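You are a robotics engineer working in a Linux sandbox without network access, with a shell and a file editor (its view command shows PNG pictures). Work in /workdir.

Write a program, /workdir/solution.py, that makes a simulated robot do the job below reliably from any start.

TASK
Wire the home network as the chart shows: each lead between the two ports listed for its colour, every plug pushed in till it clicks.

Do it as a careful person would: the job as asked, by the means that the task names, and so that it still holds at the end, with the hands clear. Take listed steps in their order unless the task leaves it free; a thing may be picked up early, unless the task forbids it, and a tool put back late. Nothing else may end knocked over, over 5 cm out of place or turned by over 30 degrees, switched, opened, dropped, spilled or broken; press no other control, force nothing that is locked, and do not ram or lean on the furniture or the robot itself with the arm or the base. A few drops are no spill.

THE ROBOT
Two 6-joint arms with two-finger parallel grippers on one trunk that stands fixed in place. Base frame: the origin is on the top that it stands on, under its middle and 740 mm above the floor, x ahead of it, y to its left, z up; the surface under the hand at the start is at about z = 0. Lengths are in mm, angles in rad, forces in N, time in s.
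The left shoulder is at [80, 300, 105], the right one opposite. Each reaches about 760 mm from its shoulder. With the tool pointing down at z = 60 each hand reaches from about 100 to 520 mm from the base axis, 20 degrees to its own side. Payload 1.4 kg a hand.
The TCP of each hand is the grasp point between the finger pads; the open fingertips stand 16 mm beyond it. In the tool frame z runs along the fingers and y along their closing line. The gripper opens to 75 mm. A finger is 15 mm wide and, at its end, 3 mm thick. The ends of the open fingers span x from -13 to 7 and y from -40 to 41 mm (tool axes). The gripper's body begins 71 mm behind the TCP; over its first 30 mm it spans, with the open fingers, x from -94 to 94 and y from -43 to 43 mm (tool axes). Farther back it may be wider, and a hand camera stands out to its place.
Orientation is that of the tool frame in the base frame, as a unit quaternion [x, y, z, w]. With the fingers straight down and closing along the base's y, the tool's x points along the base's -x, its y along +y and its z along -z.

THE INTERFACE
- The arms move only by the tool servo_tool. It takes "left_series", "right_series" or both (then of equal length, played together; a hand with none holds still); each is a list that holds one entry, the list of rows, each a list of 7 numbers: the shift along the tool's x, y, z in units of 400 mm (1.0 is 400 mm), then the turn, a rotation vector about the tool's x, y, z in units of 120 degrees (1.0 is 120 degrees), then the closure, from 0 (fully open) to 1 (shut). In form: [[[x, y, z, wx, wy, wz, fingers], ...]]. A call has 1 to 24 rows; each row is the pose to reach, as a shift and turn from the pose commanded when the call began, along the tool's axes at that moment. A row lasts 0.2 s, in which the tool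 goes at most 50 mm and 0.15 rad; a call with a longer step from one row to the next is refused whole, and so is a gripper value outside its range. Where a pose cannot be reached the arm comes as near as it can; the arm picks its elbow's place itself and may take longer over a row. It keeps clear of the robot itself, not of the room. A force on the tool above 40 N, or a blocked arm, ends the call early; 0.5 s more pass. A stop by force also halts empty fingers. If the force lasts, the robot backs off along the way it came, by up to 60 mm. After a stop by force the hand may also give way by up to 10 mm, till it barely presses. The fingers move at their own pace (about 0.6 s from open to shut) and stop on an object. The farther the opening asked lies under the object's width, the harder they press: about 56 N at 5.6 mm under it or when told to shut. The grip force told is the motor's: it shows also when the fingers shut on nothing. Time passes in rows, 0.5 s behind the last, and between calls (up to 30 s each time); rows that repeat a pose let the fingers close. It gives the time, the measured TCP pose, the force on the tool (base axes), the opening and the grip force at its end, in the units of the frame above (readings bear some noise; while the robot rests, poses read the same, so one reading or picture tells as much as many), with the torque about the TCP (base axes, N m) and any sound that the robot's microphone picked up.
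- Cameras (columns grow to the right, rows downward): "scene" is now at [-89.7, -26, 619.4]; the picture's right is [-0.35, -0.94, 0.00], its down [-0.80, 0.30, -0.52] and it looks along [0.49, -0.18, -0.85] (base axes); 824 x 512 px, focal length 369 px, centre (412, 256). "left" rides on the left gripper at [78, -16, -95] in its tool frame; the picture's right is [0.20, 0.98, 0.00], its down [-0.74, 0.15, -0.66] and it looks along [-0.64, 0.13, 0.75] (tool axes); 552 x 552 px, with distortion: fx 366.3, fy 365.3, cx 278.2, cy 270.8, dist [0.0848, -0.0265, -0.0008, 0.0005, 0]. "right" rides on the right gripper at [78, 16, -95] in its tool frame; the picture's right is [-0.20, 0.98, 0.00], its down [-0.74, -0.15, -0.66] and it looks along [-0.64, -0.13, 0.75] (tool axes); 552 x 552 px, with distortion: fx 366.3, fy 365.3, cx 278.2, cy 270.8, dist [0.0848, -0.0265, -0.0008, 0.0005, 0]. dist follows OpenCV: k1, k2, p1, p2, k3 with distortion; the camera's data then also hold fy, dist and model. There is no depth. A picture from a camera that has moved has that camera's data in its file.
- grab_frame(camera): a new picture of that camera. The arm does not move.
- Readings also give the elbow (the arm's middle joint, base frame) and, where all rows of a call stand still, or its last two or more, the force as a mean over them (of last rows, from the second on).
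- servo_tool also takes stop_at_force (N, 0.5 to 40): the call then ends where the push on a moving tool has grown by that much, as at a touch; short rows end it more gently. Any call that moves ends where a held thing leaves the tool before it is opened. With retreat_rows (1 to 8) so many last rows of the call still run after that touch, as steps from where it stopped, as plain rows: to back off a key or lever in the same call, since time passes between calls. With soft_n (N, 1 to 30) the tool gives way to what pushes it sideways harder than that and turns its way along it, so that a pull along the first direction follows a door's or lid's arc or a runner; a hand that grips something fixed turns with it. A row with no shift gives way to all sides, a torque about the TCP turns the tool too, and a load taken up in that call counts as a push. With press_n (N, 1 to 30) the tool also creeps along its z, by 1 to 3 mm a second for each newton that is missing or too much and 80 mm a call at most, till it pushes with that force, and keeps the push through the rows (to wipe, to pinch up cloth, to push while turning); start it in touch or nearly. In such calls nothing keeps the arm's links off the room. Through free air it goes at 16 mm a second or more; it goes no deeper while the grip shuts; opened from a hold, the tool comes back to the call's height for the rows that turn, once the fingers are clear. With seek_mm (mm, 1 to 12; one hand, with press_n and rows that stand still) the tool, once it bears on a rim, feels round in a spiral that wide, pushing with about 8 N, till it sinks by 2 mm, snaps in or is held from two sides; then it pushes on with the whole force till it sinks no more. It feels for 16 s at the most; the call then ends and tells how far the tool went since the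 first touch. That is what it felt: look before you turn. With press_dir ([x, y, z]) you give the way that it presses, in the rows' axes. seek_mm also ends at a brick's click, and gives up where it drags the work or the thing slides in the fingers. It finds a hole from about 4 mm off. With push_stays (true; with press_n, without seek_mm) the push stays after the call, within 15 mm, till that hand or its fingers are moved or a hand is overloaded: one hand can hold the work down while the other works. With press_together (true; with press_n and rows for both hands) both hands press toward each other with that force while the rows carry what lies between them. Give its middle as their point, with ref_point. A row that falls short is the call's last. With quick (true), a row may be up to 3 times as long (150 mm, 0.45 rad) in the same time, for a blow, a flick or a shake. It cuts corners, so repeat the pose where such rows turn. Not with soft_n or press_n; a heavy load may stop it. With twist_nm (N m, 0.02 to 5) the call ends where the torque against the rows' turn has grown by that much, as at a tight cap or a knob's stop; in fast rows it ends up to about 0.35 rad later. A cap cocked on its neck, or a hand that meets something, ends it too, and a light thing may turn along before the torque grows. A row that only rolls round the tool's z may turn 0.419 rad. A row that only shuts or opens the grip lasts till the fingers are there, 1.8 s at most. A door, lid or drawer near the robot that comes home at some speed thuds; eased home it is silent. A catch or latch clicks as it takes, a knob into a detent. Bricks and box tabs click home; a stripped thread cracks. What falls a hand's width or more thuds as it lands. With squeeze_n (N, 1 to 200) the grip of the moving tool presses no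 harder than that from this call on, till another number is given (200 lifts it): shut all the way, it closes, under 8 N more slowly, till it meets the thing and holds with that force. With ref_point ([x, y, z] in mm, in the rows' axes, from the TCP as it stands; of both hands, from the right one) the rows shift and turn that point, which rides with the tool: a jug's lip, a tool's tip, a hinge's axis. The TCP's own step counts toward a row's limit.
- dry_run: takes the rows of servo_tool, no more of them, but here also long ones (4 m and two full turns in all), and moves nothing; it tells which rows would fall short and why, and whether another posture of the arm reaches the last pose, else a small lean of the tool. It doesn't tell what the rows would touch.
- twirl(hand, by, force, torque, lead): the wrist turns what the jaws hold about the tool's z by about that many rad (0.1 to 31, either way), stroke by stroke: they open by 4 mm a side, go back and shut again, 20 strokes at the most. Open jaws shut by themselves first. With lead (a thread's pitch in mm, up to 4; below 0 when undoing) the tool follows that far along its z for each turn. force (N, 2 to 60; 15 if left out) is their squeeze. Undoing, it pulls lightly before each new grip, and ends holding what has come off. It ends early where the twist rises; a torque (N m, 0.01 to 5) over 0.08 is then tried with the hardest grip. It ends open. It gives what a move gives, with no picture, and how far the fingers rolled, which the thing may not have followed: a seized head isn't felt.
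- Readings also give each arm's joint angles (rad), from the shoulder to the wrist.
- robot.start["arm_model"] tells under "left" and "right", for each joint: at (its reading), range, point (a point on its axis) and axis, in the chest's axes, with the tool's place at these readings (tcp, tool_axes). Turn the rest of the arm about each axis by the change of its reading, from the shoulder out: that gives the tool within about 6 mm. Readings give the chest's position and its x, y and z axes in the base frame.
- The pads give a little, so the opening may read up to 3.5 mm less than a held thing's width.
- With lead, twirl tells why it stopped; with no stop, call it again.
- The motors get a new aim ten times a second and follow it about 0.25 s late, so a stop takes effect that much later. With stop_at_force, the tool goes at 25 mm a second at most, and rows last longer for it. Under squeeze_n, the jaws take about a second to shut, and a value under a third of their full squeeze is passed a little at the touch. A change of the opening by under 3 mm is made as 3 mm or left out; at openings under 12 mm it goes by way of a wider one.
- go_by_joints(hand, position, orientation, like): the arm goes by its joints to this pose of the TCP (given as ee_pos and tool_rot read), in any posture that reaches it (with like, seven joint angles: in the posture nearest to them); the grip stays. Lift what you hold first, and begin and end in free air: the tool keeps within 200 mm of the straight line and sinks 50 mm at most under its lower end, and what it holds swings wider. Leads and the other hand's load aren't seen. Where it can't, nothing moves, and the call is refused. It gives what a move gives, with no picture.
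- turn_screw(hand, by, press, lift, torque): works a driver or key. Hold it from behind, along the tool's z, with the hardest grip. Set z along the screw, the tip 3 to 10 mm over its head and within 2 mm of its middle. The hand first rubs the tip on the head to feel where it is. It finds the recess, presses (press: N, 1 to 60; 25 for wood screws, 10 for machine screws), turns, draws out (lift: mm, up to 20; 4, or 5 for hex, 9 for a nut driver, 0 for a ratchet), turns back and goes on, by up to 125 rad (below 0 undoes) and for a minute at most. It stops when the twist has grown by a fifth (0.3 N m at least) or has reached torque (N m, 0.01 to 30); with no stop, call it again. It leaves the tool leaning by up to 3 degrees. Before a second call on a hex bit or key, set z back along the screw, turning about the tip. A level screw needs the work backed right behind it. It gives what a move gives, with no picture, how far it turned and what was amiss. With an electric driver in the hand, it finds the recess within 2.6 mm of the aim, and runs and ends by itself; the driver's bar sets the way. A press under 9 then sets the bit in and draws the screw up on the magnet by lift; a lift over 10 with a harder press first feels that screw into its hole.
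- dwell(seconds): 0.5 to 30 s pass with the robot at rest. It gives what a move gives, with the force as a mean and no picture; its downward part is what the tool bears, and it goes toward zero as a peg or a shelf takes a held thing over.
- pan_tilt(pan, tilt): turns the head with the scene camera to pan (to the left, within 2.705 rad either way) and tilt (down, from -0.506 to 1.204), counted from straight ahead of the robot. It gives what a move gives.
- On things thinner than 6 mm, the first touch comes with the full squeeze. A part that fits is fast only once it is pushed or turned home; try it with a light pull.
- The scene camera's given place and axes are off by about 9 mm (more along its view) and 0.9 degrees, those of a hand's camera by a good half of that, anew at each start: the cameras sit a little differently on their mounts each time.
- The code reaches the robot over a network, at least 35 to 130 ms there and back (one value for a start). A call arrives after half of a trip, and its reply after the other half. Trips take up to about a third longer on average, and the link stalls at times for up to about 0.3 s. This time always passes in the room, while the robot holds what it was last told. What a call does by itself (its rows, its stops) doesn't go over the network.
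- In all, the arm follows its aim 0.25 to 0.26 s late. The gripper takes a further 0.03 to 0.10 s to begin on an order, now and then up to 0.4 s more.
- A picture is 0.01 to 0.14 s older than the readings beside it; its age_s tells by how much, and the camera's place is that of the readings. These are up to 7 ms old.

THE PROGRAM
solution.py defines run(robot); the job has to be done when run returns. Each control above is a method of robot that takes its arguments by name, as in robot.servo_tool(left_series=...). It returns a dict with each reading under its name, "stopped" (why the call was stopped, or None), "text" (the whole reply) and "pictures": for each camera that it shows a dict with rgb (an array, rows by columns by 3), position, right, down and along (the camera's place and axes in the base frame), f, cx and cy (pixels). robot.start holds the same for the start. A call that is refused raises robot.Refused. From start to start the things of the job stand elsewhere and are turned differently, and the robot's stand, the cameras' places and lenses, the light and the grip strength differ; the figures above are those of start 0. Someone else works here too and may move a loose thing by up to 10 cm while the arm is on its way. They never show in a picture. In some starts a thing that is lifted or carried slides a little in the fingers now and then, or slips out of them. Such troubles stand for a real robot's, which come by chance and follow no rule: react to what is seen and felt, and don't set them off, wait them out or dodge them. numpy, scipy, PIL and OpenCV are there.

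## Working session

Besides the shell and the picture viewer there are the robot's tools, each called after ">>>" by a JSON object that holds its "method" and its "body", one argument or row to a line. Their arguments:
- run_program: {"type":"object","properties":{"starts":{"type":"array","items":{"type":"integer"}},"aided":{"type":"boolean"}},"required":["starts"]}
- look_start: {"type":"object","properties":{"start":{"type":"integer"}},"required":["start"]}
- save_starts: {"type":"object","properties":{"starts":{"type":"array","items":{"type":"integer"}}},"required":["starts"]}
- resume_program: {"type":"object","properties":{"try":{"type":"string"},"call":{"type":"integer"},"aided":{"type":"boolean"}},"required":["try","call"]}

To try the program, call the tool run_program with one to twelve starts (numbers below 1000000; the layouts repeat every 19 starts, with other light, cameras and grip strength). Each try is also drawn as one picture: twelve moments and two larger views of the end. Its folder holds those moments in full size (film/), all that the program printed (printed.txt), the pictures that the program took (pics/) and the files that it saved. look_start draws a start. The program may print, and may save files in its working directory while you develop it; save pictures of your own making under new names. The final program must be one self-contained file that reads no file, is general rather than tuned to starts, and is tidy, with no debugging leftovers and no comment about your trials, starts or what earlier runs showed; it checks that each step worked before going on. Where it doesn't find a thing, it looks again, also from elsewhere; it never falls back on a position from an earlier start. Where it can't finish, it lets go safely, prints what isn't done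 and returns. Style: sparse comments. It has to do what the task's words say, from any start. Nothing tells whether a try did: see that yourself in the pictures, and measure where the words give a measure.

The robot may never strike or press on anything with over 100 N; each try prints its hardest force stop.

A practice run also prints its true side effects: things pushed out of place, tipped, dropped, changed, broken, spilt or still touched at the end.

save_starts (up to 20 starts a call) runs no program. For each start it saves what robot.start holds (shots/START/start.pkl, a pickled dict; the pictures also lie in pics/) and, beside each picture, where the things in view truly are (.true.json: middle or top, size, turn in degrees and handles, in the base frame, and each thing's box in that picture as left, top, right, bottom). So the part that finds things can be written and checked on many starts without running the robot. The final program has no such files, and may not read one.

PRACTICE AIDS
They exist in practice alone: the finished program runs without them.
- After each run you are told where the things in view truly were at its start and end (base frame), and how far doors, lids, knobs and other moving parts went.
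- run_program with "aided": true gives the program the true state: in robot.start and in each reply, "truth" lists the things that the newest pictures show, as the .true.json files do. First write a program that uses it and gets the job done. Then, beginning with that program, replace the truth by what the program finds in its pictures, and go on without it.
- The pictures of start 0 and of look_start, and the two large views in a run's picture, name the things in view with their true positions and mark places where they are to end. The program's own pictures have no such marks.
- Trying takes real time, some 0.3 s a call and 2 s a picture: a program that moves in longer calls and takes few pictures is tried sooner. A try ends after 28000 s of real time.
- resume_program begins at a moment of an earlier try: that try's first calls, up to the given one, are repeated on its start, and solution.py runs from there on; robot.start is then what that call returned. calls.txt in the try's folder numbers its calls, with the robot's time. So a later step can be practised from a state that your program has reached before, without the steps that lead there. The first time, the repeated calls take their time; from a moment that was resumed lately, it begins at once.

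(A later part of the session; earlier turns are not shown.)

```bash
cd /workdir && cat src/g_hand.py
```

```text
# ---------------------------------------------------------------- what a hand does with a plug

TILT = 30 * DEG
CRUISE = 78.0
TOUCH = 0.5
ASKANCE = 55 * DEG
# Holds, each the fingers' tilt and the hand's turn against the plug. The firm ones can push it home.
FIRM = [(TILT, a * DEG) for a in (0, 22, -22)]
LIGHT = [(8 * DEG, a * DEG) for a in (0, 25, -25, 180)]
# Places for the pads, each how far ahead of the body's rear, whether above the cords, and how poor a choice it is.
PLACES = [(d, False, 0.1 * abs(d - 3)) for d in (-1, 1, 3, 5, 8, 12)] + [(d, True, 2 + 0.1 * abs(d - 6)) for d in (3, 6, 9, 12)]
UPRIGHT, ON_SIDE, INVERTED = range(3)
HAND_BODY = corners(np.array([[-94, -43, -101], [94, 43, -71]]))
FINGERS = corners(np.array([[-25, -46, -71], [12, 46, 22]]))


class Cramped(Mishap):
    """The plug cannot be taken as it lies."""


class Fumbled(Mishap):
    """The fingers did not get hold of the plug."""


class Unseated(Mishap):
    """The plug did not go home."""


def raised(T, z):
    return shift(0, 0, max(z - T[2, 3], 0)) @ T


def level(plug):
    return shift(*plug[:3, 3]) @ turn(heading(plug))


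def lying(colour, x, y, yaw=0.0):
    return shift(x, y, shape_of(colour).rest) @ turn(yaw)


def grasp_pose(colour, plug, hold=FIRM[0], along=0.0, aside=0.0):
    """The tool with its pads so far ahead of the rear of the plug's body, and down to its underside."""
    shape = shape_of(colour)
    pads = shift(*carry(plug, (shape.back + 7.5 + along, 0, 0))) @ turn(heading(plug) + hold[1])
    tilt = hold[0] + np.clip(plug[2, 0], -0.35, 0.07)
    return pads @ hand_pose((-5, aside, -shape.rest), 0, tilt) @ shift(-5, 0, -16)


class Surroundings:
    """What lies round a plug, on a half-millimetre grid.

    The cords of plugged leads are off the table near the row. Dark tells whether the black lead may be near.
    """

    def __init__(self, view, colour, plug, plugged, dark):
        self.shape = shape = shape_of(colour)
        self.plug, self.ports = level(plug), np.array([PORTS[port] for port in plugged])
        xs, ys = np.arange(-100, 20, 0.5), np.arange(-40, 40.1, 0.5)
        x, y = np.meshgrid(xs, ys, indexing="ij")
        points = grid_on(level(plug), xs, ys, 3 - shape.rest)
        half = np.where(x > shape.back, shape.body[1] / 2, np.where(x > -shape.length, 4.2, CORD / 2))
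        foreign = [other for other in HUES if other != colour]
        self.covered = clutter(view, grid_on(plug, xs[80:200], ys[76:85], 4), foreign).sum() > 40

        hidden = view.hidden.copy()
        for box in (shape.nose_box, shape.body_box):
            view.hide(carry(inv(view.T) @ plug, corners(box + [[-0.5], [0.5]])))
        same, bright, white, black = (clutter(view, points, colours) for colours in ([colour], HUES, ["white"], ["black"]))
        rise = ramp(points[..., :1], -140, -50) * (0, 0, 24)
        hung = {other for port, other in plugged.items() if abs(PORTS[port] - plug[1, 3]) < 80} - {colour, "black"}
        hanging = np.any([clutter(view, points + k * rise, [other]) for k in (0.5, 0.75, 1) for other in hung]
                         + [points[..., 0] > -3], 0) & (rise[..., 2] > 4)
        view.hidden = hidden

        def thick(mask, radius):
            return cv2.morphologyEx(np.uint8(mask), cv2.MORPH_OPEN, disc(radius)) > 0

        own = (np.abs(y) < half) & (x < 0)
        # What is dark right beside a lead is its shadow.
        black &= dark & (cv2.dilate(np.uint8(bright | white | own), disc(11)) == 0)
        self.own = own | thick(same & bright & (np.abs(y) < half + 2 + 6 * ramp(-x, 40, 70)), 1)
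        near = cv2.dilate(np.uint8(self.own), disc(2)) > 0
        self.high = (thick(bright & ~near | black, 8) | thick(white | hanging, 2)) & ~near
        self.low = thick(bright | black, 2) & ~near | self.high

    def strikes(self, pads, hold):
        """Whether the upper part of the fingers would meet the row or a plug in it."""
        ahead = np.linspace(-25, 15, 9) if hold in FIRM else np.linspace(-10, 34, 9)
        x, y, _ = grid_on(self.plug @ pads, ahead, np.linspace(-19, 19, 9), 0).reshape(-1, 3).T
        return x.max() > -1 or (np.abs(y[x > -50, None] - self.ports) < 7).any()

    def fingers(self, hold):
        """The best place for the pads, then the fingers' offset to the left, their opening and their room."""
        span, across = np.meshgrid(np.arange(-11, 5.5) if hold in FIRM else np.arange(-7, 7.5), np.arange(-28, 28.1, 0.5))
        offsets, options = across[:, 0], []
        for along, above, cost in PLACES:
            pads = shift(self.shape.back + 7.5 + along) @ turn(hold[1])
            others = self.high if above else self.low
            room = 0.5 * cv2.distanceTransform(np.uint8(~(self.own | others)), cv2.DIST_L2, 3)
            spots = 2 * (carry(pads, np.dstack([span, across, 0 * span]))[..., 1::-1] + (40, 100))
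            # The jaws must not sweep anything else in.
            met = offsets[sample(np.float32(others), spots).max(1) > 0.5]
            beyond = (offsets >= met[met >= 0].min(initial=99)) | (offsets <= met[met <= 0].max(initial=-99))
            free = np.minimum(sample(room, spots).min(1) - 1.7, np.where(beyond, -2, 5.5))
            merit = free - 0.12 * np.abs(np.abs(offsets) - 9)
            left, right = (np.where(side * offsets > 0, merit, -np.inf).argmax() for side in (1, -1))
            least = min(free[left], free[right])
            if not self.strikes(pads, hold):
                options.append((min(merit[left], merit[right]) - cost - 4 * (least < 0.3), along, above,
                                (offsets[left] + offsets[right]) / 2, offsets[left] - offsets[right] - 3.2, least))
        if not options:
            raise Cramped("no room for the fingers")
        return max(options)[1:]


class Hand(Arm):
    gripped, covered = 0.0, False

    def go(self, *targets, **how):
        """A move through free air."""
        self.move(*targets, **how)
        self.adrift |= np.abs((self.aim - self.q) / LAG).max() > 5
        self.check()

    def check(self):
        stopped, self.stopped = self.stopped, False
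        if self.held is not None and self.width < max(self.gripped - 3, 0.7):
            self.gripped = self.width
            if self.width < 0.7:
                self.held = None
            raise Mishap("the plug slipped")
        if stopped:
            raise Mishap("the arm was stopped")

    def travel(self, target, height=CRUISE, **how):
        self.go(raised(self.tool(), height), raised(target, height), target, **how)

    def within_reach(self, x, y, z, yaw=0.0, tilt=14 * DEG):
        """The nearest pose to this one that the arm can take."""
        x = min(x, -45)
        for dx, dy in sorted(np.mgrid[-80:81:20, -100:101:20].reshape(2, -1).T.tolist(), key=np.linalg.norm):
            tool = hand_pose((x + dx, y + dy, z), yaw, tilt)
            if x + dx <= -45 and self.reaches(tool):
                return tool
        raise Mishap("out of reach")

    def takes(self, colour, plug, hold=FIRM[0], along=0.0):
        grasp = grasp_pose(colour, plug, hold, along)
        return self.reaches(grasp) and self.reaches(shift(0, 0, 55) @ grasp)

    def withdraw(self):
        """Goes to its own side, out of the other hand's way."""
        home = hand_pose((*carry(self.base, (300, 345 if self.side == "left" else -345, 0))[:2], 150), 0, 12 * DEG)
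        if np.linalg.norm((self.tool() - home)[:3, 3]) > 30:
            try:
                self.go(raised(self.tool(), CRUISE), home, pace=40, rest=0)
            except Mishap:
                self.play([self.joints(T, self.chain.at)[0] for T in (raised(self.tool(), 150), home)])
                self.check()

    def calibrate(self, poses):
        """Finds the camera's place on the hand and the arm's errors. Gives the pictures and how well they match the row."""
        shots = []
        for x, y, z, yaw, tilt in poses:
            self.go(self.within_reach(x, y, z, yaw * DEG, tilt * DEG), pace=40, rest=4)
            shots.append((self.picture(), self.q))
        brightest = View(self.robot.start["pictures"][self.side])
        brightest.rgb = np.max([brightest.rgb] + [view.rgb for view, _ in shots], 0)
        self.mount = fit_mount(brightest, self.width, self.told_mount)[0]
        for view, _ in shots:
            hide_fingers(view, self.mount, self.width)
        # The ports repeat, so the picture that matches best goes first, and the others are sought close to that.
        finds = [find_row_near(view, self.tool(q) @ self.mount, 42) for view, q in shots]
        order = np.argsort([-agreement for _, agreement in finds])
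        for k in order:
            view, self.q = shots[k]
            found = max(finds[k], find_row_near(view, self.tool() @ self.mount, 12), key=lambda find: find[1])
            view.placed = self.sight(view, True, found[0])
            balance(view)
        self.q = shots[-1][1]
        return [view for view, _ in shots], np.mean([row_agreement(view, view.T) for view, _ in shots])

    def close_look(self, learn=True, both=False):
        view = self.look(learn)
        hide_fingers(view, self.mount, self.width, both)
        view.tool = view.T @ inv(self.mount)
        return view

    def hover(self, colour, plug, hold):
        """Looks at a plug from just above it. Gives the picture and the plug's pose."""
        self.travel(shift(0, 0, 32) @ grasp_pose(colour, plug, hold), settle=True)
        view = self.close_look(both=True)
        fitted, good = fit_lying(view, colour, plug)
        if good.sum() >= max(16, 0.4 * len(good)):
            return view, fitted
        x, y, _ = middle_of(plug)
        found = find_plugs(view, colour, (x - 16, x + 16, y - 16, y + 16), True)
        if not found:
            raise Mishap("the plug is not there")
        return view, grounded(view, colour, found[0][1])

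    def flank(self, colour, plug, side):
        """Looks at the left or right of a plug that lies on its side. Positive if its latch is there."""
        self.opening = 60
        view, plug = self.hover(colour, plug, (TILT, -side * ASKANCE))
        plug = plug @ turn(0, 0, -side * 90 * DEG)
        return latch_aside(view, fit_plug(view, colour, plug, plug, (2, 2, 2, 0.1, 0.04, 0.06), FINE, 4)[0])

    def fumble(self, reason):
        self.let_go(min(self.width + 10, 30))
        raise Fumbled(reason)

    def descend(self, grasp, careful, deeper):
        """Lowers the open fingers, aiming so much deeper. False if they come to rest well above the grasp."""
        if careful or abs((inv(grasp) @ self.tool())[1, 3]) > 3:
            self.go(shift(0, 0, 24) @ grasp, pace=8, settle=True)
        self.move(shift(0, 0, 20) @ grasp, shift(0, 0, -deeper) @ grasp, pace=6)
        if self.stopped or self.tool()[2, 3] > grasp[2, 3] + 20:
            self.fumble("the fingers met something")
        return self.tool()[2, 3] < grasp[2, 3] + max(7.5, 3 - deeper)

    def pick(self, colour, plug, hold, dark):
        """Takes hold of a plug. Tells which way up it lies."""
        self.opening = 32
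        view, plug = self.hover(colour, plug, hold)
        around = Surroundings(view, colour, plug, self.plugged, dark)
        along, above, aside, opening, room = around.fingers(hold)
        self.opening, self.covered = opening if room > -1 else opening + 3, around.covered
        plug = self.tool() @ inv(view.tool) @ plug
        for dodge in np.array([0, 1.8, -1.8]) * np.copysign(1, aside):
            if self.descend(grasp_pose(colour, plug, hold, along, aside - dodge), room < 3.5 or dodge, -CORD if above else 7):
                break
        plug = inv(self.tool()) @ plug
        if not above and room > 1.5 and middle_of(self.tool() @ plug)[2] < 7.5 and self.tips() < 5:
            self.feel_table()
        return self.close_on(colour, self.tool() @ plug, along, above)

    def close_on(self, colour, plug, along, above=False):
        """Shuts the fingers on the plug that lies between them."""
        shape, view = shape_of(colour), self.close_look(learn=False, both=True)
        plug = view.tool @ inv(self.tool()) @ plug
        plug = fit_plug(view, colour, plug, plug, (2, 2, 2, 0.03, 0.02, 0.04), (6,) + FINE, 10)[0]
        latch = latch_up(view, plug)
        plug, view.T = self.tool() @ inv(view.tool) @ plug, self.tool() @ self.mount
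        plug = grounded(view, colour, plug)
        pivot = shift(shape.back + 7.5 + along)
        ahead = unit(-self.tool()[:3, 0] * (1, 1, 0))
        off = np.clip(((plug @ pivot)[:3, 3] - carry(self.tool(), (5, 0, 16))) @ ahead - 5, -8, 8)
        if abs(off) > 3.5:
            there = shift(*off * ahead) @ self.tool()
            self.go(shift(0, 0, 4) @ self.tool(), shift(0, 0, 4) @ there, there, pace=3)
        elif not above:
            self.play([self.q - SAG])
        self.clasp(shape, above)
        # The jaws centre the plug and square it to themselves.
        guess = inv(self.tool()) @ plug @ pivot
        axis, across = unit(guess[:3, 0] * (1, 0, 1)), np.array([0, np.sign(guess[1, 1]), 0])
        guess = pose(np.array([axis, across, np.cross(axis, across)]).T, guess[:3, 3] * (1, 0, 1))
        self.held, self.colour, self.gripped = guess @ inv(pivot), colour, self.width
        view = self.close_look(learn=False)
        latch += latch_up(view, self.refit(view)[0])
        if not -1.6 < self.width - shape.body[1] < 0.6:
            return ON_SIDE
        return INVERTED if latch < 2 and shape is NETWORK else UPRIGHT

    def clasp(self, shape, above):
        """Shuts the fingers gently: higher up if they catch a cord as well, lower if they catch nothing."""
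        opening, diagonal = self.opening, np.hypot(*shape.body[1:])
        for step in (3.5 if above else 7.0, 3.0, 2.0, 0):
            self.shut(GENTLE)
            if shape.body[1] + 0.6 < self.width < diagonal:
                # Sliding down the sides of a tipped plug, they set it square.
                self.move(shift(0, 0, 3) @ self.tool(), pace=3, rest=0)
                self.bear_down(10)
            wide, narrow = self.width > shape.body[1] + 0.6, self.width < shape.body[2] - 1.5
            if self.stopped or not step or not (wide or narrow and self.tips() > 3):
                break
            self.spread(max(opening, self.width + 4))
            self.go(shift(0, 0, step if wide else -step) @ self.tool(), pace=3)
        if not self.stopped:
            self.shut(SNUG)
        if self.stopped or not shape.body[2] - 2 < self.width < diagonal:
            self.fumble("the grip missed")

    def retake(self, plug):
        """Sets the held plug down here and takes it anew, firmly. The open fingers keep it from springing away."""
        self.lower(plug)
        self.held = None
        self.spread(self.width + 7)
        grasp = grasp_pose(self.colour, plug, along=3)
        self.go(shift(0, 0, 2) @ grasp, pace=10, rest=0)
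        self.go(shift(0, 0, -5) @ grasp, pace=5)
        return self.close_on(self.colour, plug, 3)

    def pinch(self, colour, points, yaw, reach):
        """Takes a cord at the middle one of these points, which lead toward a nose that is so far ahead."""
        middle, way = points[len(points) // 2], points[-1] - points[0]
        self.opening = 36
        self.travel(hand_pose((*middle[:2], 50), yaw), settle=True)
        view = self.close_look(both=True)
        moved = cord_shift(view, colour, points)
        if moved is None:
            raise Mishap("the cord is not there")
        self.opening = 16
        x, y, _ = carry(self.tool() @ inv(view.tool), middle + moved)
        self.descend(hand_pose((x, y, 16), yaw), True, 7)
        self.play([self.q - SAG])
        self.shut(2 * GENTLE)
        if self.stopped or not 1.5 < self.width < 7:
            self.fumble("the grip missed")
        self.held = inv(self.tool()) @ lying(colour, x, y, np.arctan2(way[1], way[0])) @ shift(reach)
        self.colour, self.gripped, self.covered = colour, 0.0, True

    def holding(self, plug):
        """The tool's pose for the held plug to be here."""
        return plug @ inv(self.held)

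    def bring(self, *places, pace=22):
        """Lifts the held plug, from under a cord if need be, and carries it through those of these poses that are in reach."""
        here = self.tool() @ self.held
        drawn = self.holding(shift(*(-40 * level(here)[:2, 0]), 1) @ here)
        if self.covered and self.reaches(drawn):
            self.go(drawn, raised(drawn, CRUISE), pace=12, rest=0)
        else:
            self.go(raised(self.tool(), 45), pace=12, rest=0)
        self.covered = False
        tools = [self.holding(plug) for plug in places]
        self.go(*[tool for tool in tools[:-1] if self.reaches(tool)], tools[-1], pace=pace, rest=0)

    def let_go(self, opening):
        self.held = None
        self.spread(opening)
        self.move(raised(shift(0, 0, 25) @ self.tool(), CRUISE), pace=15, rest=0)
        self.stopped = False

    def lower(self, plug):
        # The hand's body clears the table only up to a certain tilt.
        plug = plug @ turn(0, max(np.arccos(np.clip(-self.holding(plug)[2, 2], -1, 1)) - 35 * DEG, 0))
        self.go(self.holding(shift(0, 0, 14) @ plug), self.holding(plug), pace=10)

    def lay(self, plug):
        self.lower(plug)
        self.let_go(self.width + 10)

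    def roll_route(self, colour, plug, side, landings):
        """Poses that turn a plug about a quarter over to that side, above the first of these places that allows it."""
        held = inv(grasp_pose(colour, plug, LIGHT[0])) @ plug
        trials = np.mgrid[:len(landings), -60:61:15, 66:85:6].reshape(3, -1).T
        for k, yaw, roll in trials[np.argsort(trials[:, 0] + np.abs(trials[:, 1] - heading(plug) / DEG) - 3 * trials[:, 2])]:
            flat = shift(*middle_of(landings[k])[:2]) @ turn(yaw * DEG) @ shift(22)
            end = flat @ turn(0, 0, -side * roll * DEG)
            low = carry(end @ inv(held), HAND_BODY)
            if low[:, 0].max() > (-50 if self.plugged else -20) or not TABLE[2] < carry(end @ inv(held), (0, 0, -250))[1] < TABLE[3]:
                continue
            end = shift(0, 0, max(16 - low[:, 2].min(), 30)) @ end
            route = [raised(flat @ shift(0, -40 * side), 75), raised(shift(*-20 * side * flat[:3, 1]) @ end, 100), end]
            if all(self.reaches(T @ inv(held), 0.25) for T in route[::-1]):
                return route
        return None

    def roll(self, route):
        self.bring(*route, pace=16)
        self.go(self.holding(route[-1]))
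        self.held = None
        self.spread(40)
        back = self.tool() @ shift(0, 0, -25)
        self.go(back, shift(0, 0, 40) @ back, pace=10, rest=0)
        self.go(self.within_reach(*carry(route[-1], (-40, 0, 0))[:2], 120), pace=25, rest=0)

    def refit(self, view):
        """Finds the plug between the fingers anew, also where it has slid. Gives the fit and the share of edges that agree."""
        guess = view.tool @ self.held
        plug, _, good = fit_plug(view, self.colour, guess, guess, (0.8, 0.3, 0.8, 0.01, 0.02, 0.012), FINE)
        if good.sum() < 0.7 * len(good):
            slid, _, better = fit_plug(view, self.colour, guess, guess, (3, 0.3, 3, 0.01, 0.1, 0.012), (6,) + FINE, 16)
            if better.sum() > max(1.15 * good.sum(), 0.5 * len(better)):
                plug, good = slid, better
        self.held = inv(view.tool) @ plug
        return plug, good.sum() / max(len(good), 1)

    def offset(self, port):
        """Where the held plug's nose is seen to be, from the port's mouth."""
        return (inv(seat(port, 0)) @ self.close_look(learn=False).tool @ self.held)[:3, 3]

    def prod(self, port, aside, start=-8):
        """Brings the nose against the device, so far to the left of the port and above it."""
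        back, ahead = (self.holding(seat(port, depth) @ shift(0, *aside)) for depth in (start, 2.5))
        aims, q = self.path((back, 4), (ahead, 2.5))
        self.play(aims + [aims[-1] + self.bearing(q, force * np.eye(6)[0]) for force in (0, 1.5, 3.5, 3.5)])
        self.check()
        return self.offset(port)

    def gauge(self, port):
        """Touches the face above the port, which tells how far from the camera the nose is."""
        depth = self.prod(port, (0, 14), -14)[0]
        ray = self.tool()[:3, :3] @ unit(self.held[:3, 3] - self.mount[:3, 3])
        self.held = shift(*np.clip(TOUCH - depth, -12, 12) / ray[0] * ray @ self.tool()[:3, :3]) @ self.held
        self.go(self.holding(shift(0, 0, 14) @ seat(port, -9)), self.holding(seat(port, -9)), pace=6, rest=0)

    def rock(self, port, force, depth, cycles=3, thrust=0.0):
        """Pushes the held plug on, rocking it from side to side. Thrust along the fingers adds to what the wrist can give."""
        tool = self.holding(seat(port, depth))
        q = self.joints(tool)[0]
        push, twisting = self.bearing(q, np.eye(6)[0]), self.bearing(q, 1100 * np.eye(6)[5])
        push *= min(force, ((0.45 - np.abs(twisting)) / np.abs(push)).min())
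        T, J = self.chain.forward(q + self.error[6:12])
        push += thrust * T[:3, 2] @ J[:3] / STIFFNESS
        return self.play([q - SAG + push + way * twisting for way in (1, 1, -1, -1) * cycles + (0,)])

    def ease(self, port, depth):
        q = self.joints(self.holding(seat(port, depth)))[0]
        self.play([q - SAG + self.bearing(q, 2 * np.eye(6)[0]) + SHAKE * a for a in (1.5, -1.2, 0.9, 0)])

    def enter(self, port):
        """Sets the held plug's nose into the port."""
        self.squeeze = FULL
        self.go(self.holding(shift(0, 0, 30) @ seat(port, -20)), self.holding(shift(0, 0, 14) @ seat(port, -15)), pace=15)
        share = self.refit(self.close_look())[1]
        if share < 0.3 or abs(np.arccos(-self.holding(np.eye(4))[2, 2]) - TILT) > 15 * DEG:
            raise Mishap("the plug has shifted between the fingers")
        self.gauge(port)
        lean, last = np.zeros(2), np.full(2, np.inf)
        for dither in [(0, 0), (0, 0), (0, 1.5), (0, -1.5), (1.5, 0), (-1.5, 0), (0, 3), (0, -3)]:
            seen = self.prod(port, lean + dither)
            depth, miss = seen[0], seen[1:]
            if np.linalg.norm(miss) > 12:
                break
            # A nose that comes to the same place whatever the aim is caught by the port's mouth.
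            caught = np.linalg.norm(miss - last) < 0.5
            if caught or np.linalg.norm(miss - dither) < 2 or depth > 1.5 and np.linalg.norm(miss) < 3.8:
                self.rock(port, 20 if caught else 12, 4, 2, 4 * caught)
                seen = self.offset(port)
                if self.clicked or seen[0] > np.clip(depth + 1.5, 2, 4.5) and np.linalg.norm(seen[1:]) < 3.8:
                    return
            lean, last = np.clip(lean - 0.8 * (miss - dither), -8, 8), miss
        raise Unseated("the plug missed its port")

    def press(self, port, forces):
        """Pushes the plug on till it clicks."""
        home = shape_of(self.colour).nose[0]
        for force, thrust in forces:
            if self.clicked or not self.rock(port, force, home - 2, 3, thrust):
                break
        self.ease(port, home if self.clicked else home - 4)

    def push_home(self, port, colour, tilt):
        """Takes a half-seated plug with the hand low behind it, which gives a harder push, and presses it on."""
        shape = shape_of(colour)
        plug = seat(port, shape.nose[0] - 4)
        grasp = grasp_pose(colour, plug, (tilt, 0.0), -1)
        self.held = None
        self.spread(shape.body[1] + 10)
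        self.go(shift(0, 0, 16) @ grasp, pace=10, settle=True)
        self.look()
        self.go(grasp, pace=5)
        self.shut(SNUG)
        self.squeeze, self.gripped = FULL, self.width
        self.held, self.colour = inv(self.close_look(learn=False).tool) @ plug, colour
        self.check()
        self.press(port, [(24, 3), (30, 7), (30, 11), (30, 0)])

    def finish(self, port, colour):
        for tilt in (44, 48):
            if not self.clicked:
                self.push_home(port, colour, tilt * DEG)
        if not self.clicked:
            raise Unseated("no click")
        self.plugged[port] = colour
        self.let_go(self.width + 11)

    def plug_in(self, port):
        self.clicked = False
        self.enter(port)
        self.press(port, [(18, 4), (24, 7), (24, 11)])
        self.finish(port, self.colour)

    def can_lay(self, plug):
        return self.reaches(self.holding(plug)) and self.reaches(shift(0, 0, 55) @ self.holding(plug))

    def back_out(self):
        """Draws the held plug straight back, if it is at a port."""
        here = self.tool() @ self.held
        if here[0, 3] > -30 and here[2, 3] > 15:
            self.go(self.holding(shift(-30 - here[0, 3]) @ here), pace=6)
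```

```bash
cd /workdir && cat src/f_arm.py src/e_cords.py dev/har.py dev/x39.py dev/su.py
```

```text
# ---------------------------------------------------------------- an arm

# How far friction and weight hold each joint off its aim, and the joints' springs (N mm a rad).
LAG = np.array([6.5, 17, 16, 15, 15, 14]) * 1e-3
SAG = np.array([0, 2.5, 2.5, 0, 0, 0]) * 1e-3
SHAKE = LAG * [1, 1, -1, -1, 1, 1]
STIFFNESS = np.array([80, 80, 80, 11, 11, 11]) * 1e3
OPEN = 75.0
GENTLE, SNUG, FULL = 4, 20, 200
DOWN = pose(np.diag([-1.0, 1.0, -1.0]))
# Spreads of the base's place, the joints' zeros, the tool's place and a part that changes from pose to pose.
DOUBT = np.r_[14, 8, 3, 0.005, 0.005, 0.025, [0.035] * 6, [1.0] * 3, [0.008] * 3, [1.3] * 3, [0.005] * 3]
PLAY = np.r_[[0.7] * 3, [0.003] * 3]
STRAIN = np.r_[[2.0] * 3, [0.008] * 3]
# Points of the hand, each with the distance that it must keep from the post under the shoulder.
HULL = np.array([(-25, 0, -52, 181), (96, 22, -108, 115), (-74, 0, -83, 123), (50, 0, -130, 127)])


class Mishap(Exception):
    """A step that did not work."""


def hand_pose(position, yaw=0.0, tilt=0.0):
    """The tool with its fingers leaning forward by tilt."""
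    return shift(*position) @ turn(yaw, -tilt) @ DOWN


class Arm:
    """Moves the fingers to poses in the row frame, and learns from the ports where they truly are."""

    def __init__(self, robot, side, base, plugged):
        self.robot, self.side, self.base, self.plugged = robot, side, base, plugged
        self.chain = Chain(robot.start["arm_model"][side], np.array(robot.start["chest position"]))
        self.note(robot.start)
        self.aim, self.adrift = self.q.copy(), True
        self.opening, self.squeeze, self.clicked, self.stopped = OPEN, FULL, False, False
        self.held, self.colour = None, None
        self.told_mount = inv(self.chain.forward(self.q)[0]) @ View(robot.start["pictures"][side]).told
        self.mount = self.told_mount
        self.forget()

    def forget(self):
        self.error, self.doubt = np.zeros(24), np.diag(DOUBT ** 2)
        self.sighted_at = self.tool()

    def note(self, reply):
        self.width = reply[self.side + "_width"]
        q = np.array(reply[self.side + "_joint angles"])[JOINTS]
        T, J = self.chain.forward(q)
        miss = np.array(reply[self.side + "_ee_pos"]) - T[:3, 3]
        self.q = q + J[:3].T @ np.linalg.solve(J[:3] @ J[:3].T + 1e4 * np.eye(3), miss)

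    def listen(self, reply):
        self.clicked |= any(sound in str(reply.get("heard")) for sound in ("snap", "click"))

    def tool(self, q=None, error=None):
        q, e = self.q if q is None else q, self.error if error is None else error
        return twist(e[:6]) @ self.base @ self.chain.forward(q + e[6:12])[0] @ twist(e[12:18] + e[18:])

    def joints(self, tool, near=None):
        """The readings at which the fingers are at this pose, and how far they fall short."""
        e = self.error
        T = inv(twist(e[:6]) @ self.base) @ tool @ inv(twist(e[12:18] + e[18:]))
        return self.chain.inverse(T, self.q if near is None else near, e[6:12])

    def reaches(self, tool, spare=0.04):
        """Whether the arm can take this pose, with so much to spare in its joints and clear of the robot's posts."""
        q, short = self.joints(tool, self.chain.at)
        room = np.minimum(q - self.chain.limits[:, 0], self.chain.limits[:, 1] - q).min()
        x, y, z = carry(self.chain.forward(q)[0], HULL[:, :3] * (1, np.sign(self.told_mount[1, 3]), 1)).T
        shoulder = np.linalg.norm([x - 27, y - self.chain.points[0, 1], np.maximum(z - 73, 0)], axis=0)
        return short < 0.5 and room > spare and (np.minimum(shoulder, np.hypot(x + 12, y) + 56) > HULL[:, 3]).all()

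    def rows(self, aims):
        origin, closure = inv(self.chain.forward(self.aim)[0]), float(np.clip(1 - self.opening / OPEN, 0, 1))
        units = [400] * 3 + [120 * DEG] * 3
        return [[*map(float, untwist(origin @ self.chain.forward(q)[0]) / units), closure] for q in aims]

    def align(self):
        """Tells the arm its aim outright. Rows count from that aim, which is not known after a call that fell short."""
        T = self.chain.forward(self.aim)[0]
        with suppress(self.robot.Refused):
            reply = self.robot.go_by_joints(hand=self.side, position=T[:3, 3].tolist(), like=np.insert(self.aim, 2, 0).tolist(),
                                            orientation=Rotation.from_matrix(T[:3, :3]).as_quat().tolist())
            self.note(reply)
            self.listen(reply)
            self.adrift = bool(reply["stopped"])

    def play(self, aims):
        """Sends joint aims as rows, in as many calls as they need. False if a call was stopped."""
        while aims:
            if self.adrift:
                self.align()
            aims = self.spaced(aims)
            part, aims = aims[:24], aims[24:]
            try:
                reply = self.robot.servo_tool(squeeze_n=FULL if self.opening else self.squeeze,
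                                              **{self.side + "_series": [self.rows(part)]})
            except self.robot.Refused as refusal:
                raise Mishap("a move was refused") from refusal
            self.note(reply)
            self.listen(reply)
            self.aim = part[-1]
            if reply["stopped"] or "out of reach" in reply["text"]:
                self.aim, self.adrift = self.q.copy(), True
            if reply["stopped"]:
                self.stopped = True
                return False
        return True

    def path(self, *legs):
        """Joint aims for straight legs, each a pose and its mm a row, leading each joint by what its friction takes.

        Gives the aims, and the angles that the joints should then have.
        """
        here, q = self.tool(), self.q
        lead = np.clip(self.aim - q + SAG, -LAG, LAG)
        aims, run = [], np.zeros(6)
        for target, pace in legs:
            way, spin = target[:3, 3] - here[:3, 3], untwist(inv(here) @ target)[3:]
            count = int(max(np.linalg.norm(way) / pace, np.linalg.norm(spin) / min(0.09, pace / 200))) + 1
            for k in np.arange(1, count + 1) / count:
                tool = shift(*k * way) @ here @ twist(np.r_[0, 0, 0, k * spin])
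                step, short = self.joints(tool, q)
                if short > 0.5:
                    step, short = min((step, short), self.joints(tool, self.chain.at), key=lambda pair: pair[1])
                if short > (15 if k == 1 and target is legs[-1][0] else 40):
                    raise Mishap("out of reach")
                run = np.where(run * (step - q) < 0, 0, run) + step - q
                lead = np.where(np.abs(run) > 0.002, np.sign(run) * LAG, lead)
                aims.append(np.clip(step + lead - SAG, *self.chain.limits.T))
                q = step
            here = target
        return aims, q

    def move(self, *targets, pace=30.0, rest=2, settle=False):
        """Goes through these poses. To settle, a fading shake lets the joints slip to the middle of their friction's band."""
        aims, q = self.path(*[(target, pace) for target in targets])
        if not settle:
            self.play(aims + aims[-1:] * rest)
            return
        shake = [q - SAG + SHAKE * a * (-1) ** k for k, a in enumerate(np.linspace(1.9, 0.7, 8))] + [q - SAG]
        if self.play(aims + shake) and np.linalg.norm((self.tool() - self.tool(q))[:3, 3]) > 3.5:
            self.adrift = True
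            self.play(shake)

    def bearing(self, q, wrench):
        """How far the aims lie off the angles q for the held plug to press with this force and torque at its nose."""
        T, J = self.chain.forward(q + self.error[6:12])
        nose = T[:3, :3] @ self.held[:3]
        force, torque = nose[:, :3] @ wrench[:3], nose[:, :3] @ wrench[3:]
        return J.T @ np.r_[force, np.cross(nose[:, 3], force) + torque] / STIFFNESS

    def bear_down(self, force):
        """Presses the fingertips down for a moment."""
        aims, q = self.path((shift(0, 0, -6) @ self.tool(), 4))
        T, J = self.chain.forward(q + self.error[6:12])
        push = J.T @ np.r_[0, 0, -force, np.cross(16 * T[:3, 2], (0, 0, -force))] / STIFFNESS
        self.play(aims + [aims[-1] + share * push for share in (0.4, 0.7, 1, 1, 1, 0.4)] + [q - SAG])

    def spaced(self, aims):
        """The aims with more between them where a row would be too long."""
        out, last = [], self.aim
        for q in aims:
            d = untwist(inv(self.chain.forward(last)[0]) @ self.chain.forward(q)[0])
            count = int(max(np.linalg.norm(d[:3]) / 45, np.linalg.norm(d[3:]) / 0.135)) + 1
            out += [last + (q - last) * (k + 1) / count for k in range(count)]
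            last = q
        return out

    def spread(self, opening):
        self.opening = opening
        self.play([self.aim] * 3)

    def shut(self, squeeze):
        self.opening, self.squeeze = 0, squeeze
        self.play([self.aim] * 5)
        for _ in range(6):
            before = self.width
            if not self.play([self.aim]) or self.width > before - 0.3:
                break

    def picture(self):
        reply = self.robot.grab_frame(camera=self.side)
        self.listen(reply)
        view = View(reply["pictures"][self.side])
        view.T = self.tool() @ self.mount
        hide_fingers(view, self.mount, self.width)
        balance(view)
        return view

    def look(self, learn=True):
        """A picture from the hand, placed by the ports where they show."""
        view = self.picture()
        view.behind_hand = view.hidden.copy()
        for port, colour in self.plugged.items():
            hide_plug(view, colour, seat(port, shape_of(colour).nose[0]))
        clear = view.hidden.copy()
        if self.held is not None:
            hide_plug(view, self.colour, self.tool() @ self.held)
        view.placed = self.sight(view, learn)
        view.hidden = clear
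        return view

    def expect(self):
        """How the errors show in the tool's pose, and the spread of that pose."""
        here = self.tool()
        keep = np.r_[np.ones(18), [np.exp(-np.linalg.norm(here[:3, 3] - self.sighted_at[:3, 3]) / 120)] * 6]
        self.error = self.error * keep
        self.doubt = self.doubt * np.outer(keep, keep) + np.diag((1 - keep ** 2) * DOUBT ** 2)
        self.sighted_at = here = self.tool()
        H = np.array([untwist(inv(here) @ self.tool(error=self.error + 1e-5 * e)) / 1e-5 for e in np.eye(24)]).T
        return H, H @ self.doubt @ H.T + np.diag(PLAY ** 2)

    def tips(self):
        """How high the fingertips are."""
        return carry(self.tool(), (5, 0, 16))[2]

    def feel_table(self):
        """Learns from the fingertips resting on the table."""
        H, spread = self.expect()
        up = self.tool()[2, :3]
        h = np.r_[up, np.cross((5, 0, 16), up)]
        gain = self.doubt @ H.T @ h / (h @ spread @ h + 0.5)
        self.error = self.error - gain * self.tips()
        self.doubt = self.doubt - np.outer(gain, h @ H @ self.doubt)

    def sight(self, view, learn=True, start=None):
        """Sets the view's pose by the ports that it shows, and learns from that unless the arm is strained."""
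        H, spread = self.expect()
        view.T = self.tool() @ self.mount
        loose = spread if learn else spread + np.diag(STRAIN ** 2)
        T, info, ports, cases = fit_row(view, view.T if start is None else start, view.T, loose, inv(self.mount),
                                        [4, 3, 2, 1.5], 13 if start is None else 4)
        if ports.sum() < max(8, 0.45 * len(ports)) or ports.sum() + cases.sum() < 24:
            return False
        if learn:
            gain = self.doubt @ H.T @ np.linalg.inv(spread)
            self.error = self.error + gain @ untwist(inv(self.tool()) @ T @ inv(self.mount))
            self.doubt = self.doubt - gain @ (spread - np.linalg.inv(info)) @ gain.T
        view.T = T
        return True


# ---------------------------------------------------------------- cords in a picture

CORD = 5.5
STEP = 6.0
GRID = np.moveaxis(np.mgrid[-400:30:2, -530:381:2, 3:4][..., 0], 0, -1).astype(float)
# The way that each lead's colour lies off the table's (degrees), which blur does not change.
TINTS = {"red": -1, "orange": -32, "yellow": -63, "green": -140, "teal": -171, "blue": 125, "purple": 50, "pink": 4}


def leg_length(colour):
    """From a nose to the bend in the middle of the lead."""
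    return 165.0 if colour in ("red", "yellow", "black") else 205.0


def lead_maps(view, points):
    """How much each lead shows at each of these points."""
    uv = view.project(points)
    r, g, b = np.moveaxis(sample(view.rgb, uv) * view.gain / TABLE_COLOUR, -1, 0)
    tint = np.arctan2(b - g, r - g)
    # White lies the same way as orange.
    strong = ramp(np.hypot(b - g, r - g) - 0.3 * np.maximum(np.cos(tint + 0.5), 0) ** 12, 0.1, 0.26)
    maps = {colour: strong * ramp(np.abs(wrap(tint - way * DEG)), 0.36, 0.2) for colour, way in TINTS.items()}
    maps["black"] = ramp(sample(view.shade, uv), 0.8, 0.6) * (1 - strong)
    return {colour: np.float32(shown * view.shows(uv) * (points[..., 0] < -6)) for colour, shown in maps.items()}


def on_grid(values, points):
    return sample(values, (points[..., 1::-1] - GRID[0, 0, 1::-1]) / 2)


def trace(maps, colour, starts, length):
    """The smooth line that runs most on a lead, from one of these (x, y, heading). It may pass under other leads."""
    own = cv2.GaussianBlur(maps[colour], (0, 0), 0.8)
    lead = np.maximum(own, 0.25 * np.max([maps[other] for other in TINTS], 0)) - 0.3
    lines, ways, scores = starts[:, None, :2], starts[:, 2], np.zeros(len(starts))
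    bends, best = np.array([-45, -32, -20, -11, -4, 0, 4, 11, 20, 32, 45]) * DEG, (0.0, lines[0])
    for _ in range(round(length / STEP)):
        ways = ways[:, None] + bends
        steps = STEP * np.dstack([np.cos(ways), np.sin(ways)])
        ends = lines[:, -1:] + steps
        new = (np.linalg.norm(ends[:, :, None] - lines[:, None, :-3], axis=-1) > 5).all(-1)
        scores = scores[:, None] + np.where(new, on_grid(lead, ends) + on_grid(lead, ends - steps / 2), -0.6) - 2 * bends ** 2
        order = np.argsort(-scores, axis=None)
        cells = np.round(np.dstack([ends / 3, wrap(ways) / 0.3])).reshape(-1, 3)[order] @ (1e5, 1e2, 1)
        i, j = np.divmod(order[np.sort(np.unique(cells, return_index=True)[1])[:400]], len(bends))
        lines, ways, scores = np.hstack([lines[i], ends[i, j, None]]), ways[i, j], scores[i, j]
        best = max(best, (scores[0], lines[0]), key=lambda pair: pair[0])
    return np.insert(best[1], 2, CORD / 2, axis=1)


def cord_shift(view, colour, points):
    """How far to the side of these points a cord is seen to lie, or None."""
    aside = np.arange(-14, 14.1, 0.5)
    moves = aside[:, None] * unit(np.cross((0, 0, 1), points[-1] - points[0]))
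    like = gaussian_filter1d(like_lead(colour, tones(view, view.project(points + moves[:, None]))).mean(1), 3)
    k = np.argmax(like - 0.015 * np.abs(aside))
    return moves[k] if like[k] > 0.35 else None
"""dev harness: logs calls of the skills."""
import sys,functools,pickle,time
sys.path.insert(0,'/workdir/dev')
import sol
from sol import *
from trace_ import Proxy,Handover
R=[None];OUT=[None];depth=[0]
def f6(T): return np.r_[T[:3,3],angles(T)/DEG]
def short(a):
    if isinstance(a,np.ndarray):
        if a.shape==(4,4): return '<'+' '.join('%.1f'%v for v in f6(a)[:3])+' | '+' '.join('%.0f'%v for v in f6(a)[3:])+'>'
        if a.dtype==bool: return f'{a.sum()}/{len(a)}'
        if a.size<10: return '['+' '.join('%.2f'%v for v in a.ravel())+']'
        return '.'
    if isinstance(a,(list,tuple)): return '('+','.join(short(x) for x in a[:6])+')'
    if isinstance(a,dict): return '{'+','.join(f'{short(k)}:{short(v)}' for k,v in a.items())+'}'
    if isinstance(a,Arm): return a.side[0].upper()
    if isinstance(a,(float,np.floating)): return '%.2f'%a
    if isinstance(a,(str,int,bool,np.bool_,np.integer)) or a is None: return str(a)
    return '.'
_t=[0]
def CLOCK(t):
    _t[0]=(t or {}).get('clock',_t[0]);return _t[0]
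def say(*a):
    r=R[0];t=getattr(r,'last',None) if 'last' in r.__dict__ else None
    print('%4d %4.0f'%(r.n-1,CLOCK(t)),' '*depth[0],*a,file=OUT[0],flush=True)
def watch(owner,name,enter=True,after=None,args=True):
    f=getattr(owner,name)
    @functools.wraps(f)
    def g(*a,**k):
        s=name+(' '+' '.join(short(x) for x in a if short(x)!='.') if args else '')
        if enter: say(s)
        depth[0]+=1
        try: r=f(*a,**k)
        except Mishap as e:
            depth[0]-=1;say(name,'MISHAP',e);raise
        depth[0]-=1
        x=after(r,*a,**k) if after else ''
        if x is not None and (not enter or r is not None or x): say((name if enter else s),'->',short(r),x)
        return r
    setattr(owner,name,g)
def fit_note(r,view,colour,*a,**k):
    R[0].put(('plug',getattr(view,'k',0),dict(T=view.T,P=r[0],colour=colour)))
def after_play(r,a,aims):
    reply=R[0].last;t=reply['text']
    if not r: return 'STOP '+str(reply['stopped'])[:150]
    if 'out of reach' in t: return 'SHORT '+t[max(0,t.find('short')-80):][:200].replace('\n',' ')
    if reply.get('heard') and reply['heard']!='snap': return 'heard '+str(reply['heard'])
def after_look(v,arm,learn=True):
    R[0].put(('note',v.k,dict(T=v.T,mount=arm.mount,width=arm.width,side=arm.side,placed=v.placed,held=arm.held,tool=arm.tool())))
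    return None if v.placed else 'NOT PLACED'
def after_picture(v,arm): v.k=R[0].n-1
def start(robot,**k):
    R[0]=robot=Proxy(robot,**k);OUT[0]=open('trace.txt','w')
    watch(Arm,'play',False,after_play,False);watch(sol,'fit_plug',False,fit_note,False)
    watch(Surroundings,'fingers',False,lambda r,s,*a:'COVERED' if s.covered else '',False)
    watch(Arm,'look',False,after_look);watch(Arm,'picture',False,after_picture);watch(Arm,'align',False,lambda r,a:'REFUSED' if a.adrift else '')
    watch(Arm,'shut',False,lambda r,a,s:'w %.1f z %.1f'%(a.width,a.tips()));watch(Arm,'bear_down',False,lambda r,a,s:'w %.1f z %.1f'%(a.width,a.tips()));watch(Hand,'pinch');watch(sol,'cord_shift',False)
    ft=Arm.feel_table
    def feel(a): z=a.tips();ft(a);say('table %.1f -> %.1f'%(z,a.tips()))
    Arm.feel_table=feel
    held=lambda r,a,*x,**k:'held '+short(turn(0,-TILT)@DOWN@shift(-5,0,-16)@a.held) if a.held is not None else ''
    watch(Hand,'pick');watch(Hand,'hover',False,lambda r,h,c,*a:robot.put(('plug',r[0].k,dict(T=r[0].T,P=r[1],colour=c,final=1))));watch(Hand,'gauge',False,held);watch(Hand,'refit',False,held);watch(sol,'latch_up',False,None,False);watch(Job,'latch_side');watch(Hand,'flank');watch(Hand,'descend',False,lambda r,*a:None if r else 'LANDED',False)
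    for n in('lay','plug_in','push_home','roll'): watch(Hand,n)
    watch(Hand,'rock',False,lambda r,a,*x,**k:str(np.round((a.aim-a.q)[3]*1000))+' snap'*a.clicked)
    watch(Hand,'offset',False);watch(sol,'shortfall',False,lambda r,v,*a:'k=%d'%v.k)
    for n in('locate','move_plug','clear','plug_end','turn_over','inspect','mend','put_down'): watch(Job,n)
    def seen(r,job):
        if hasattr(job.scene,'k'): return None
        job.scene.k=0;robot.put(('note','scene',dict(T=job.head,k=robot.n-1,base=job.base)));return 'k=%d'%(robot.n-2)
    watch(Job,'overview',False,seen);watch(Job,'crossed',False,lambda r,*a:'' if r else None);watch(Job,'fetch');watch(Hand,'retake');watch(Job,'cord',False,lambda r,*a:'%d %s'%(len(r)*STEP,short(r[-1,:2])))
    for n in EXTRA: watch(*n)
    return robot
EXTRA=[]
def main(robot,act=None,**k):
    robot=start(robot,**k);job=None
    try:
        job=Job(robot)
        try: (act or Job.run)(job)
        except Handover:
            print('TIME LIMIT')
            for h in job.hands:
                if h.held is not None: h.let_go(h.width+10)
        job.overview()
    finally:
        if job: print('plugged',len(job.plugged),'failures',{k:v for k,v in job.failures.items() if v},'cpu %.0f'%time.process_time(),'clock %.0f'%_t[0])
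import har
from har import *
def act(job):
    o=inv(job.base)[:2,3]
    job.wire('orange' if o[0]>475 else 'red',2)
    c='yellow' if o[0]>475 else 'orange'
    with job.attempt(c):
        P=job.locate(c);job.fetch(c,P[0],P[1])
    job.wire('purple',1)
    with job.attempt('purple'): job.fetch('purple',None,None)
    ways=Job.ways
    Job.ways=lambda s,c,p,holds,y:ways(s,c,p,[h for h in holds if h not in FIRM],y)
    job.wire('purple',2)
def run(robot): har.main(robot,act,limit=900)
# python3 su.py RUN [from] [count] [colour]: one line per pick; runs of clean insertions are folded
import sys,re,glob
run=sys.argv[1];a=int(sys.argv[2]) if len(sys.argv)>2 else 0;n=int(sys.argv[3]) if len(sys.argv)>3 else 40;only=sys.argv[4] if len(sys.argv)>4 else None
def P(s):
    v=[float(x) for x in s.replace('|','').split()];return '<%.0f %.0f %.0f|%.0f %.0f>'%tuple(v[:5])
out=[];cur=None;prev=False
for l in open(glob.glob(f'/workdir/runs/{run}*')[0]+'/trace.txt'):
    w=l.split()
    if len(w)<3 or not w[0].isdigit(): continue
    k=int(w[0]);m=re.findall(r'<(.*?)>',l)
    if 'MISHAP' in l:
        if not prev and out: out[-1]+=' !!'+w[2]+':'+l.split('MISHAP')[1].strip().replace('the ','').replace('plug ','')[:16]
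        prev=True;continue
    prev=False
    if w[2]=='pick' and w[3] in 'LR':
        h=re.search(r'\(([-\d.]+),([-\d.]+)\)',l).groups()
        out.append(f'{k} {w[4]} {w[3]} {P(m[0])}'+(' light' if float(h[0])<.3 else '')+(' h%.0f'%(float(h[1])*57.3) if float(h[1]) else '')+(' ANY' if 'ANY' in l else ''))
    elif w[2]=='fetch' and w[3]!='->': out.append(f'{k} {w[3]} FETCH '+(P(m[0]) if m else ''))
    elif not out: continue
    elif w[2]=='fingers':
        v=w[4].strip('()').split(',');out[-1]+=(' at%s'%v[0] if v[0]!='3' else '')+(' shallow' if v[1] not in('0','False') else '')+(' room%.1f'%float(v[4]) if float(v[4])<4 else '')+(' COV' if 'COV' in l else '')
    elif 'LANDED' in l: out[-1]+=' L'
    elif w[2]=='shut':
        if w[4]!='20': out[-1]+=' w'+w[-3]+('@%.0f'%float(w[-1]) if abs(float(w[-1]))>3 else '')
    elif w[2]=='bear_down': out[-1]+=' BEAR'+w[-3]
    elif w[2]=='retake' and w[3] in 'LR': out[-1]+=' RETAKE'+P(m[-1])
    elif w[2]=='crossed': out[-1]+=' [next CROSSED]'
    elif w[2]=='offset': out[-1]+=','
    elif w[2]=='pick' and w[3]=='->' and w[4]!='0': out[-1]+=' '+['','SIDE','INV'][int(w[4])]
    elif w[2] in('lay','roll') and w[3] in 'LR': out[-1]+=f' {w[2]}{P(m[-1])}'
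    elif w[2]=='plug_in' and w[3] in 'LR': out[-1]+=' > '+w[4][:2]+w[5][:3]
    elif w[2]=='rock': out[-1]+='*' if 'snap' in l else '.'
    elif w[2]=='push_home' and w[3] in 'LR': out[-1]+=' push'
    elif w[2]=='flank' and w[3]=='->': out[-1]+=' flank'+w[4]
    elif w[2]=='mend' and 'MIS' not in l: out[-1]+=' MEND '+w[3][:2]+w[4][:3]
    elif w[2]=='play' and 'STOP' in l: out[-1]+=' STOP'
    elif w[2]=='play' and 'heard' in l: out[-1]+=' ('+l.split('heard')[1].strip()[:14]+')'
    elif w[2]=='shortfall' and w[7] not in('0.00','None') and float(w[7])>1.5: out[-1]+=f' short:{w[4][:2]}{w[5][:3]}={w[7]}'
res=[]
for o in out:
    o=re.sub(r',{2,3}\.,(?=[.*]*\*)','',o)
    if int(o.split()[0])<a or only and only not in o: continue
    g=re.fullmatch(r'(\d+) (\w+) [LR] <[^>]*>(?: h\S+| at\S+| COV| ANY)* w\S+ (?:> (\w+)\.*\*|(lay)<[^>]*>)',o)
    if g and not only:
        s=g[2][:3]+'>'+(g[3] or 'lay')
        if res and res[-1].startswith('ok'): res[-1]+=' '+s
        else: res.append('ok '+g[1]+' '+s)
    else: res.append(o)
print('\n'.join(res[:n]))
```

```bash
cd /workdir && python3 dev/su.py 040_start3 0 60; echo; python3 dev/su.py 040_start8; echo; python3 dev/su.py 040_start13; ls runs | tail -8; cat dev/sc.py
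```

```text
158 orange L <-23 75 6|-17 -3> room3.1 w13.8 INV lay<-168 100 6|0 0>
207 orange R <-162 74 7|3 -3> room3.5 w13.8 INV
232 orange L <-162 74 7|3 -3> light w13.8 INV roll<-53 121 52|15 -0>
289 orange R <-53 106 5|48 -2> w13.8 INV
315 orange L <-53 106 5|48 -2> light w13.8 INV roll<-40 95 45|30 0>
375 orange R <-44 109 5|49 -3> w11.8 SIDE flank-0.73
428 orange L <-44 109 5|49 -3> light w11.8 SIDE roll<-69 105 46|15 0>
493 orange R <-60 105 5|48 -2> w13.8 INV
518 orange L <-60 105 5|48 -2> light w13.8 INV roll<-40 95 44|30 0>
567 orange R <-28 88 5|40 -2> w13.8 INV
592 orange L <-28 88 5|40 -2> light w13.8 INV roll<-68 112 52|15 -0>
650 orange R <-55 101 5|46 -2> w13.8 INV
675 orange L <-55 101 5|46 -2> light w13.8 INV roll<-54 122 52|15 -0>
728 orange R <-53 114 6|54 -2> w13.8 INV
753 orange L <-53 114 6|54 -2> light w13.8 INV roll<-54 137 44|30 0>
815 orange R <-48 125 7|54 -1> w13.4 INV
841 orange L <-48 125 7|54 -1> light w13.8 INV roll<-72 112 52|15 -0>
899 orange R <-62 107 5|48 -3> w13.8 INV
924 orange L <-62 107 5|48 -3> light w13.8 INV roll<-74 113 52|15 -0>
977 orange R <-62 106 5|48 -2> w13.8 INV
1002 orange L <-62 106 5|48 -2> light w13.8 INV roll<-44 95 45|30 0>
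1058 orange R <-44 114 6|53 -2> w13.8 INV
1083 orange L <-44 114 6|53 -2> light w13.8 INV roll<-64 104 52|15 -0>
1143 orange R <-49 100 5|47 -2>

159 orange L <-68 77 8|22 -5> at5 w11.8 SIDE flank-0.02 flank2
221 orange L <-68 77 8|22 -5> light COV w11.5 SIDE roll<-103 58 47|15 -0>
466 orange L <-123 110 16|43 -6> room-0.8 w13.6@11 > sw4.*
ok 533 ora>paA
586 yellow FETCH <-12 285 8|12 -2> w4.0 lay<-112 140 6|0 0>
ok 656 pur>sw7
697 purple FETCH  w4.0 lay<-92 -264 6|-55 0>
733 purple R <-37 -295 4|-49 -4> light room1.2 w13.9 RETAKE<-128 -276 6|-70 0> w13.6 > paC,,..*

160 red L <-19 178 3|0 2> w11.8 SIDE flank-0.75 flank2
223 red L <-19 178 3|0 2> light w11.8 SIDE roll<-109 142 40|15 0>
282 red L <-97 143 4|27 0> at12 w13.9 > fiWAN,,.,... push*
ok 351 red>moLAN
409 orange FETCH <-64 109 5|1 -1> w3.6 lay<-164 128 6|0 0>
ok 450 pur>sw7
488 purple FETCH  w3.8 lay<-132 -304 6|-70 0>
527 purple R <-36 -268 5|-26 -2> light shallow w13.7@4 RETAKE<-48 -212 6|-40 0> w13.9 > paC*
039_start13
039_start2
039_start23
039_start3
039_start8
040_start13
040_start3
040_start8
# python3 sc.py cols RUN[:from[:to[:step]]]... : the table from the scene camera at each overview (env Y="left right")
from view import *
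import view
from sol import View
cols=int(sys.argv[1]);ims=[];lab=[]
Y=list(map(float,os.environ.get('Y','400 -540').split()));s=1380/cols/(Y[0]-Y[1])
x,y=np.meshgrid(np.arange(40,-350,-1/s),np.arange(Y[0],Y[1],-1/s),indexing='ij')
for a in sys.argv[2:]:
    run,*r=a.split(':');run=run if '_' in run else os.environ.get('R','037')+'_start'+run;L=log(run);r=list(map(int,r))+[0,99999,1][len(r):]
    head=next(e[2]['T'] for e in L if e[0]=='note' and e[1]=='scene')
    for k in [k for k in range(r[0],min(r[1],len(L))) if L[k][0]=='grab_frame' and L[k][1]['camera']=='scene'][::r[2]]:
        v=View(pic(run,k));v.T=head;uv=v.project(np.dstack([x,y,0*x+4])).astype(np.float32)
        ims.append(np.clip(cv2.remap(v.rgb,uv,None,cv2.INTER_CUBIC),0,255)[...,::-1].astype(np.uint8));lab.append(f'{run[9:]}:{k}')
    view._c.clear()
tile(ims,cols,labels=lab)
```

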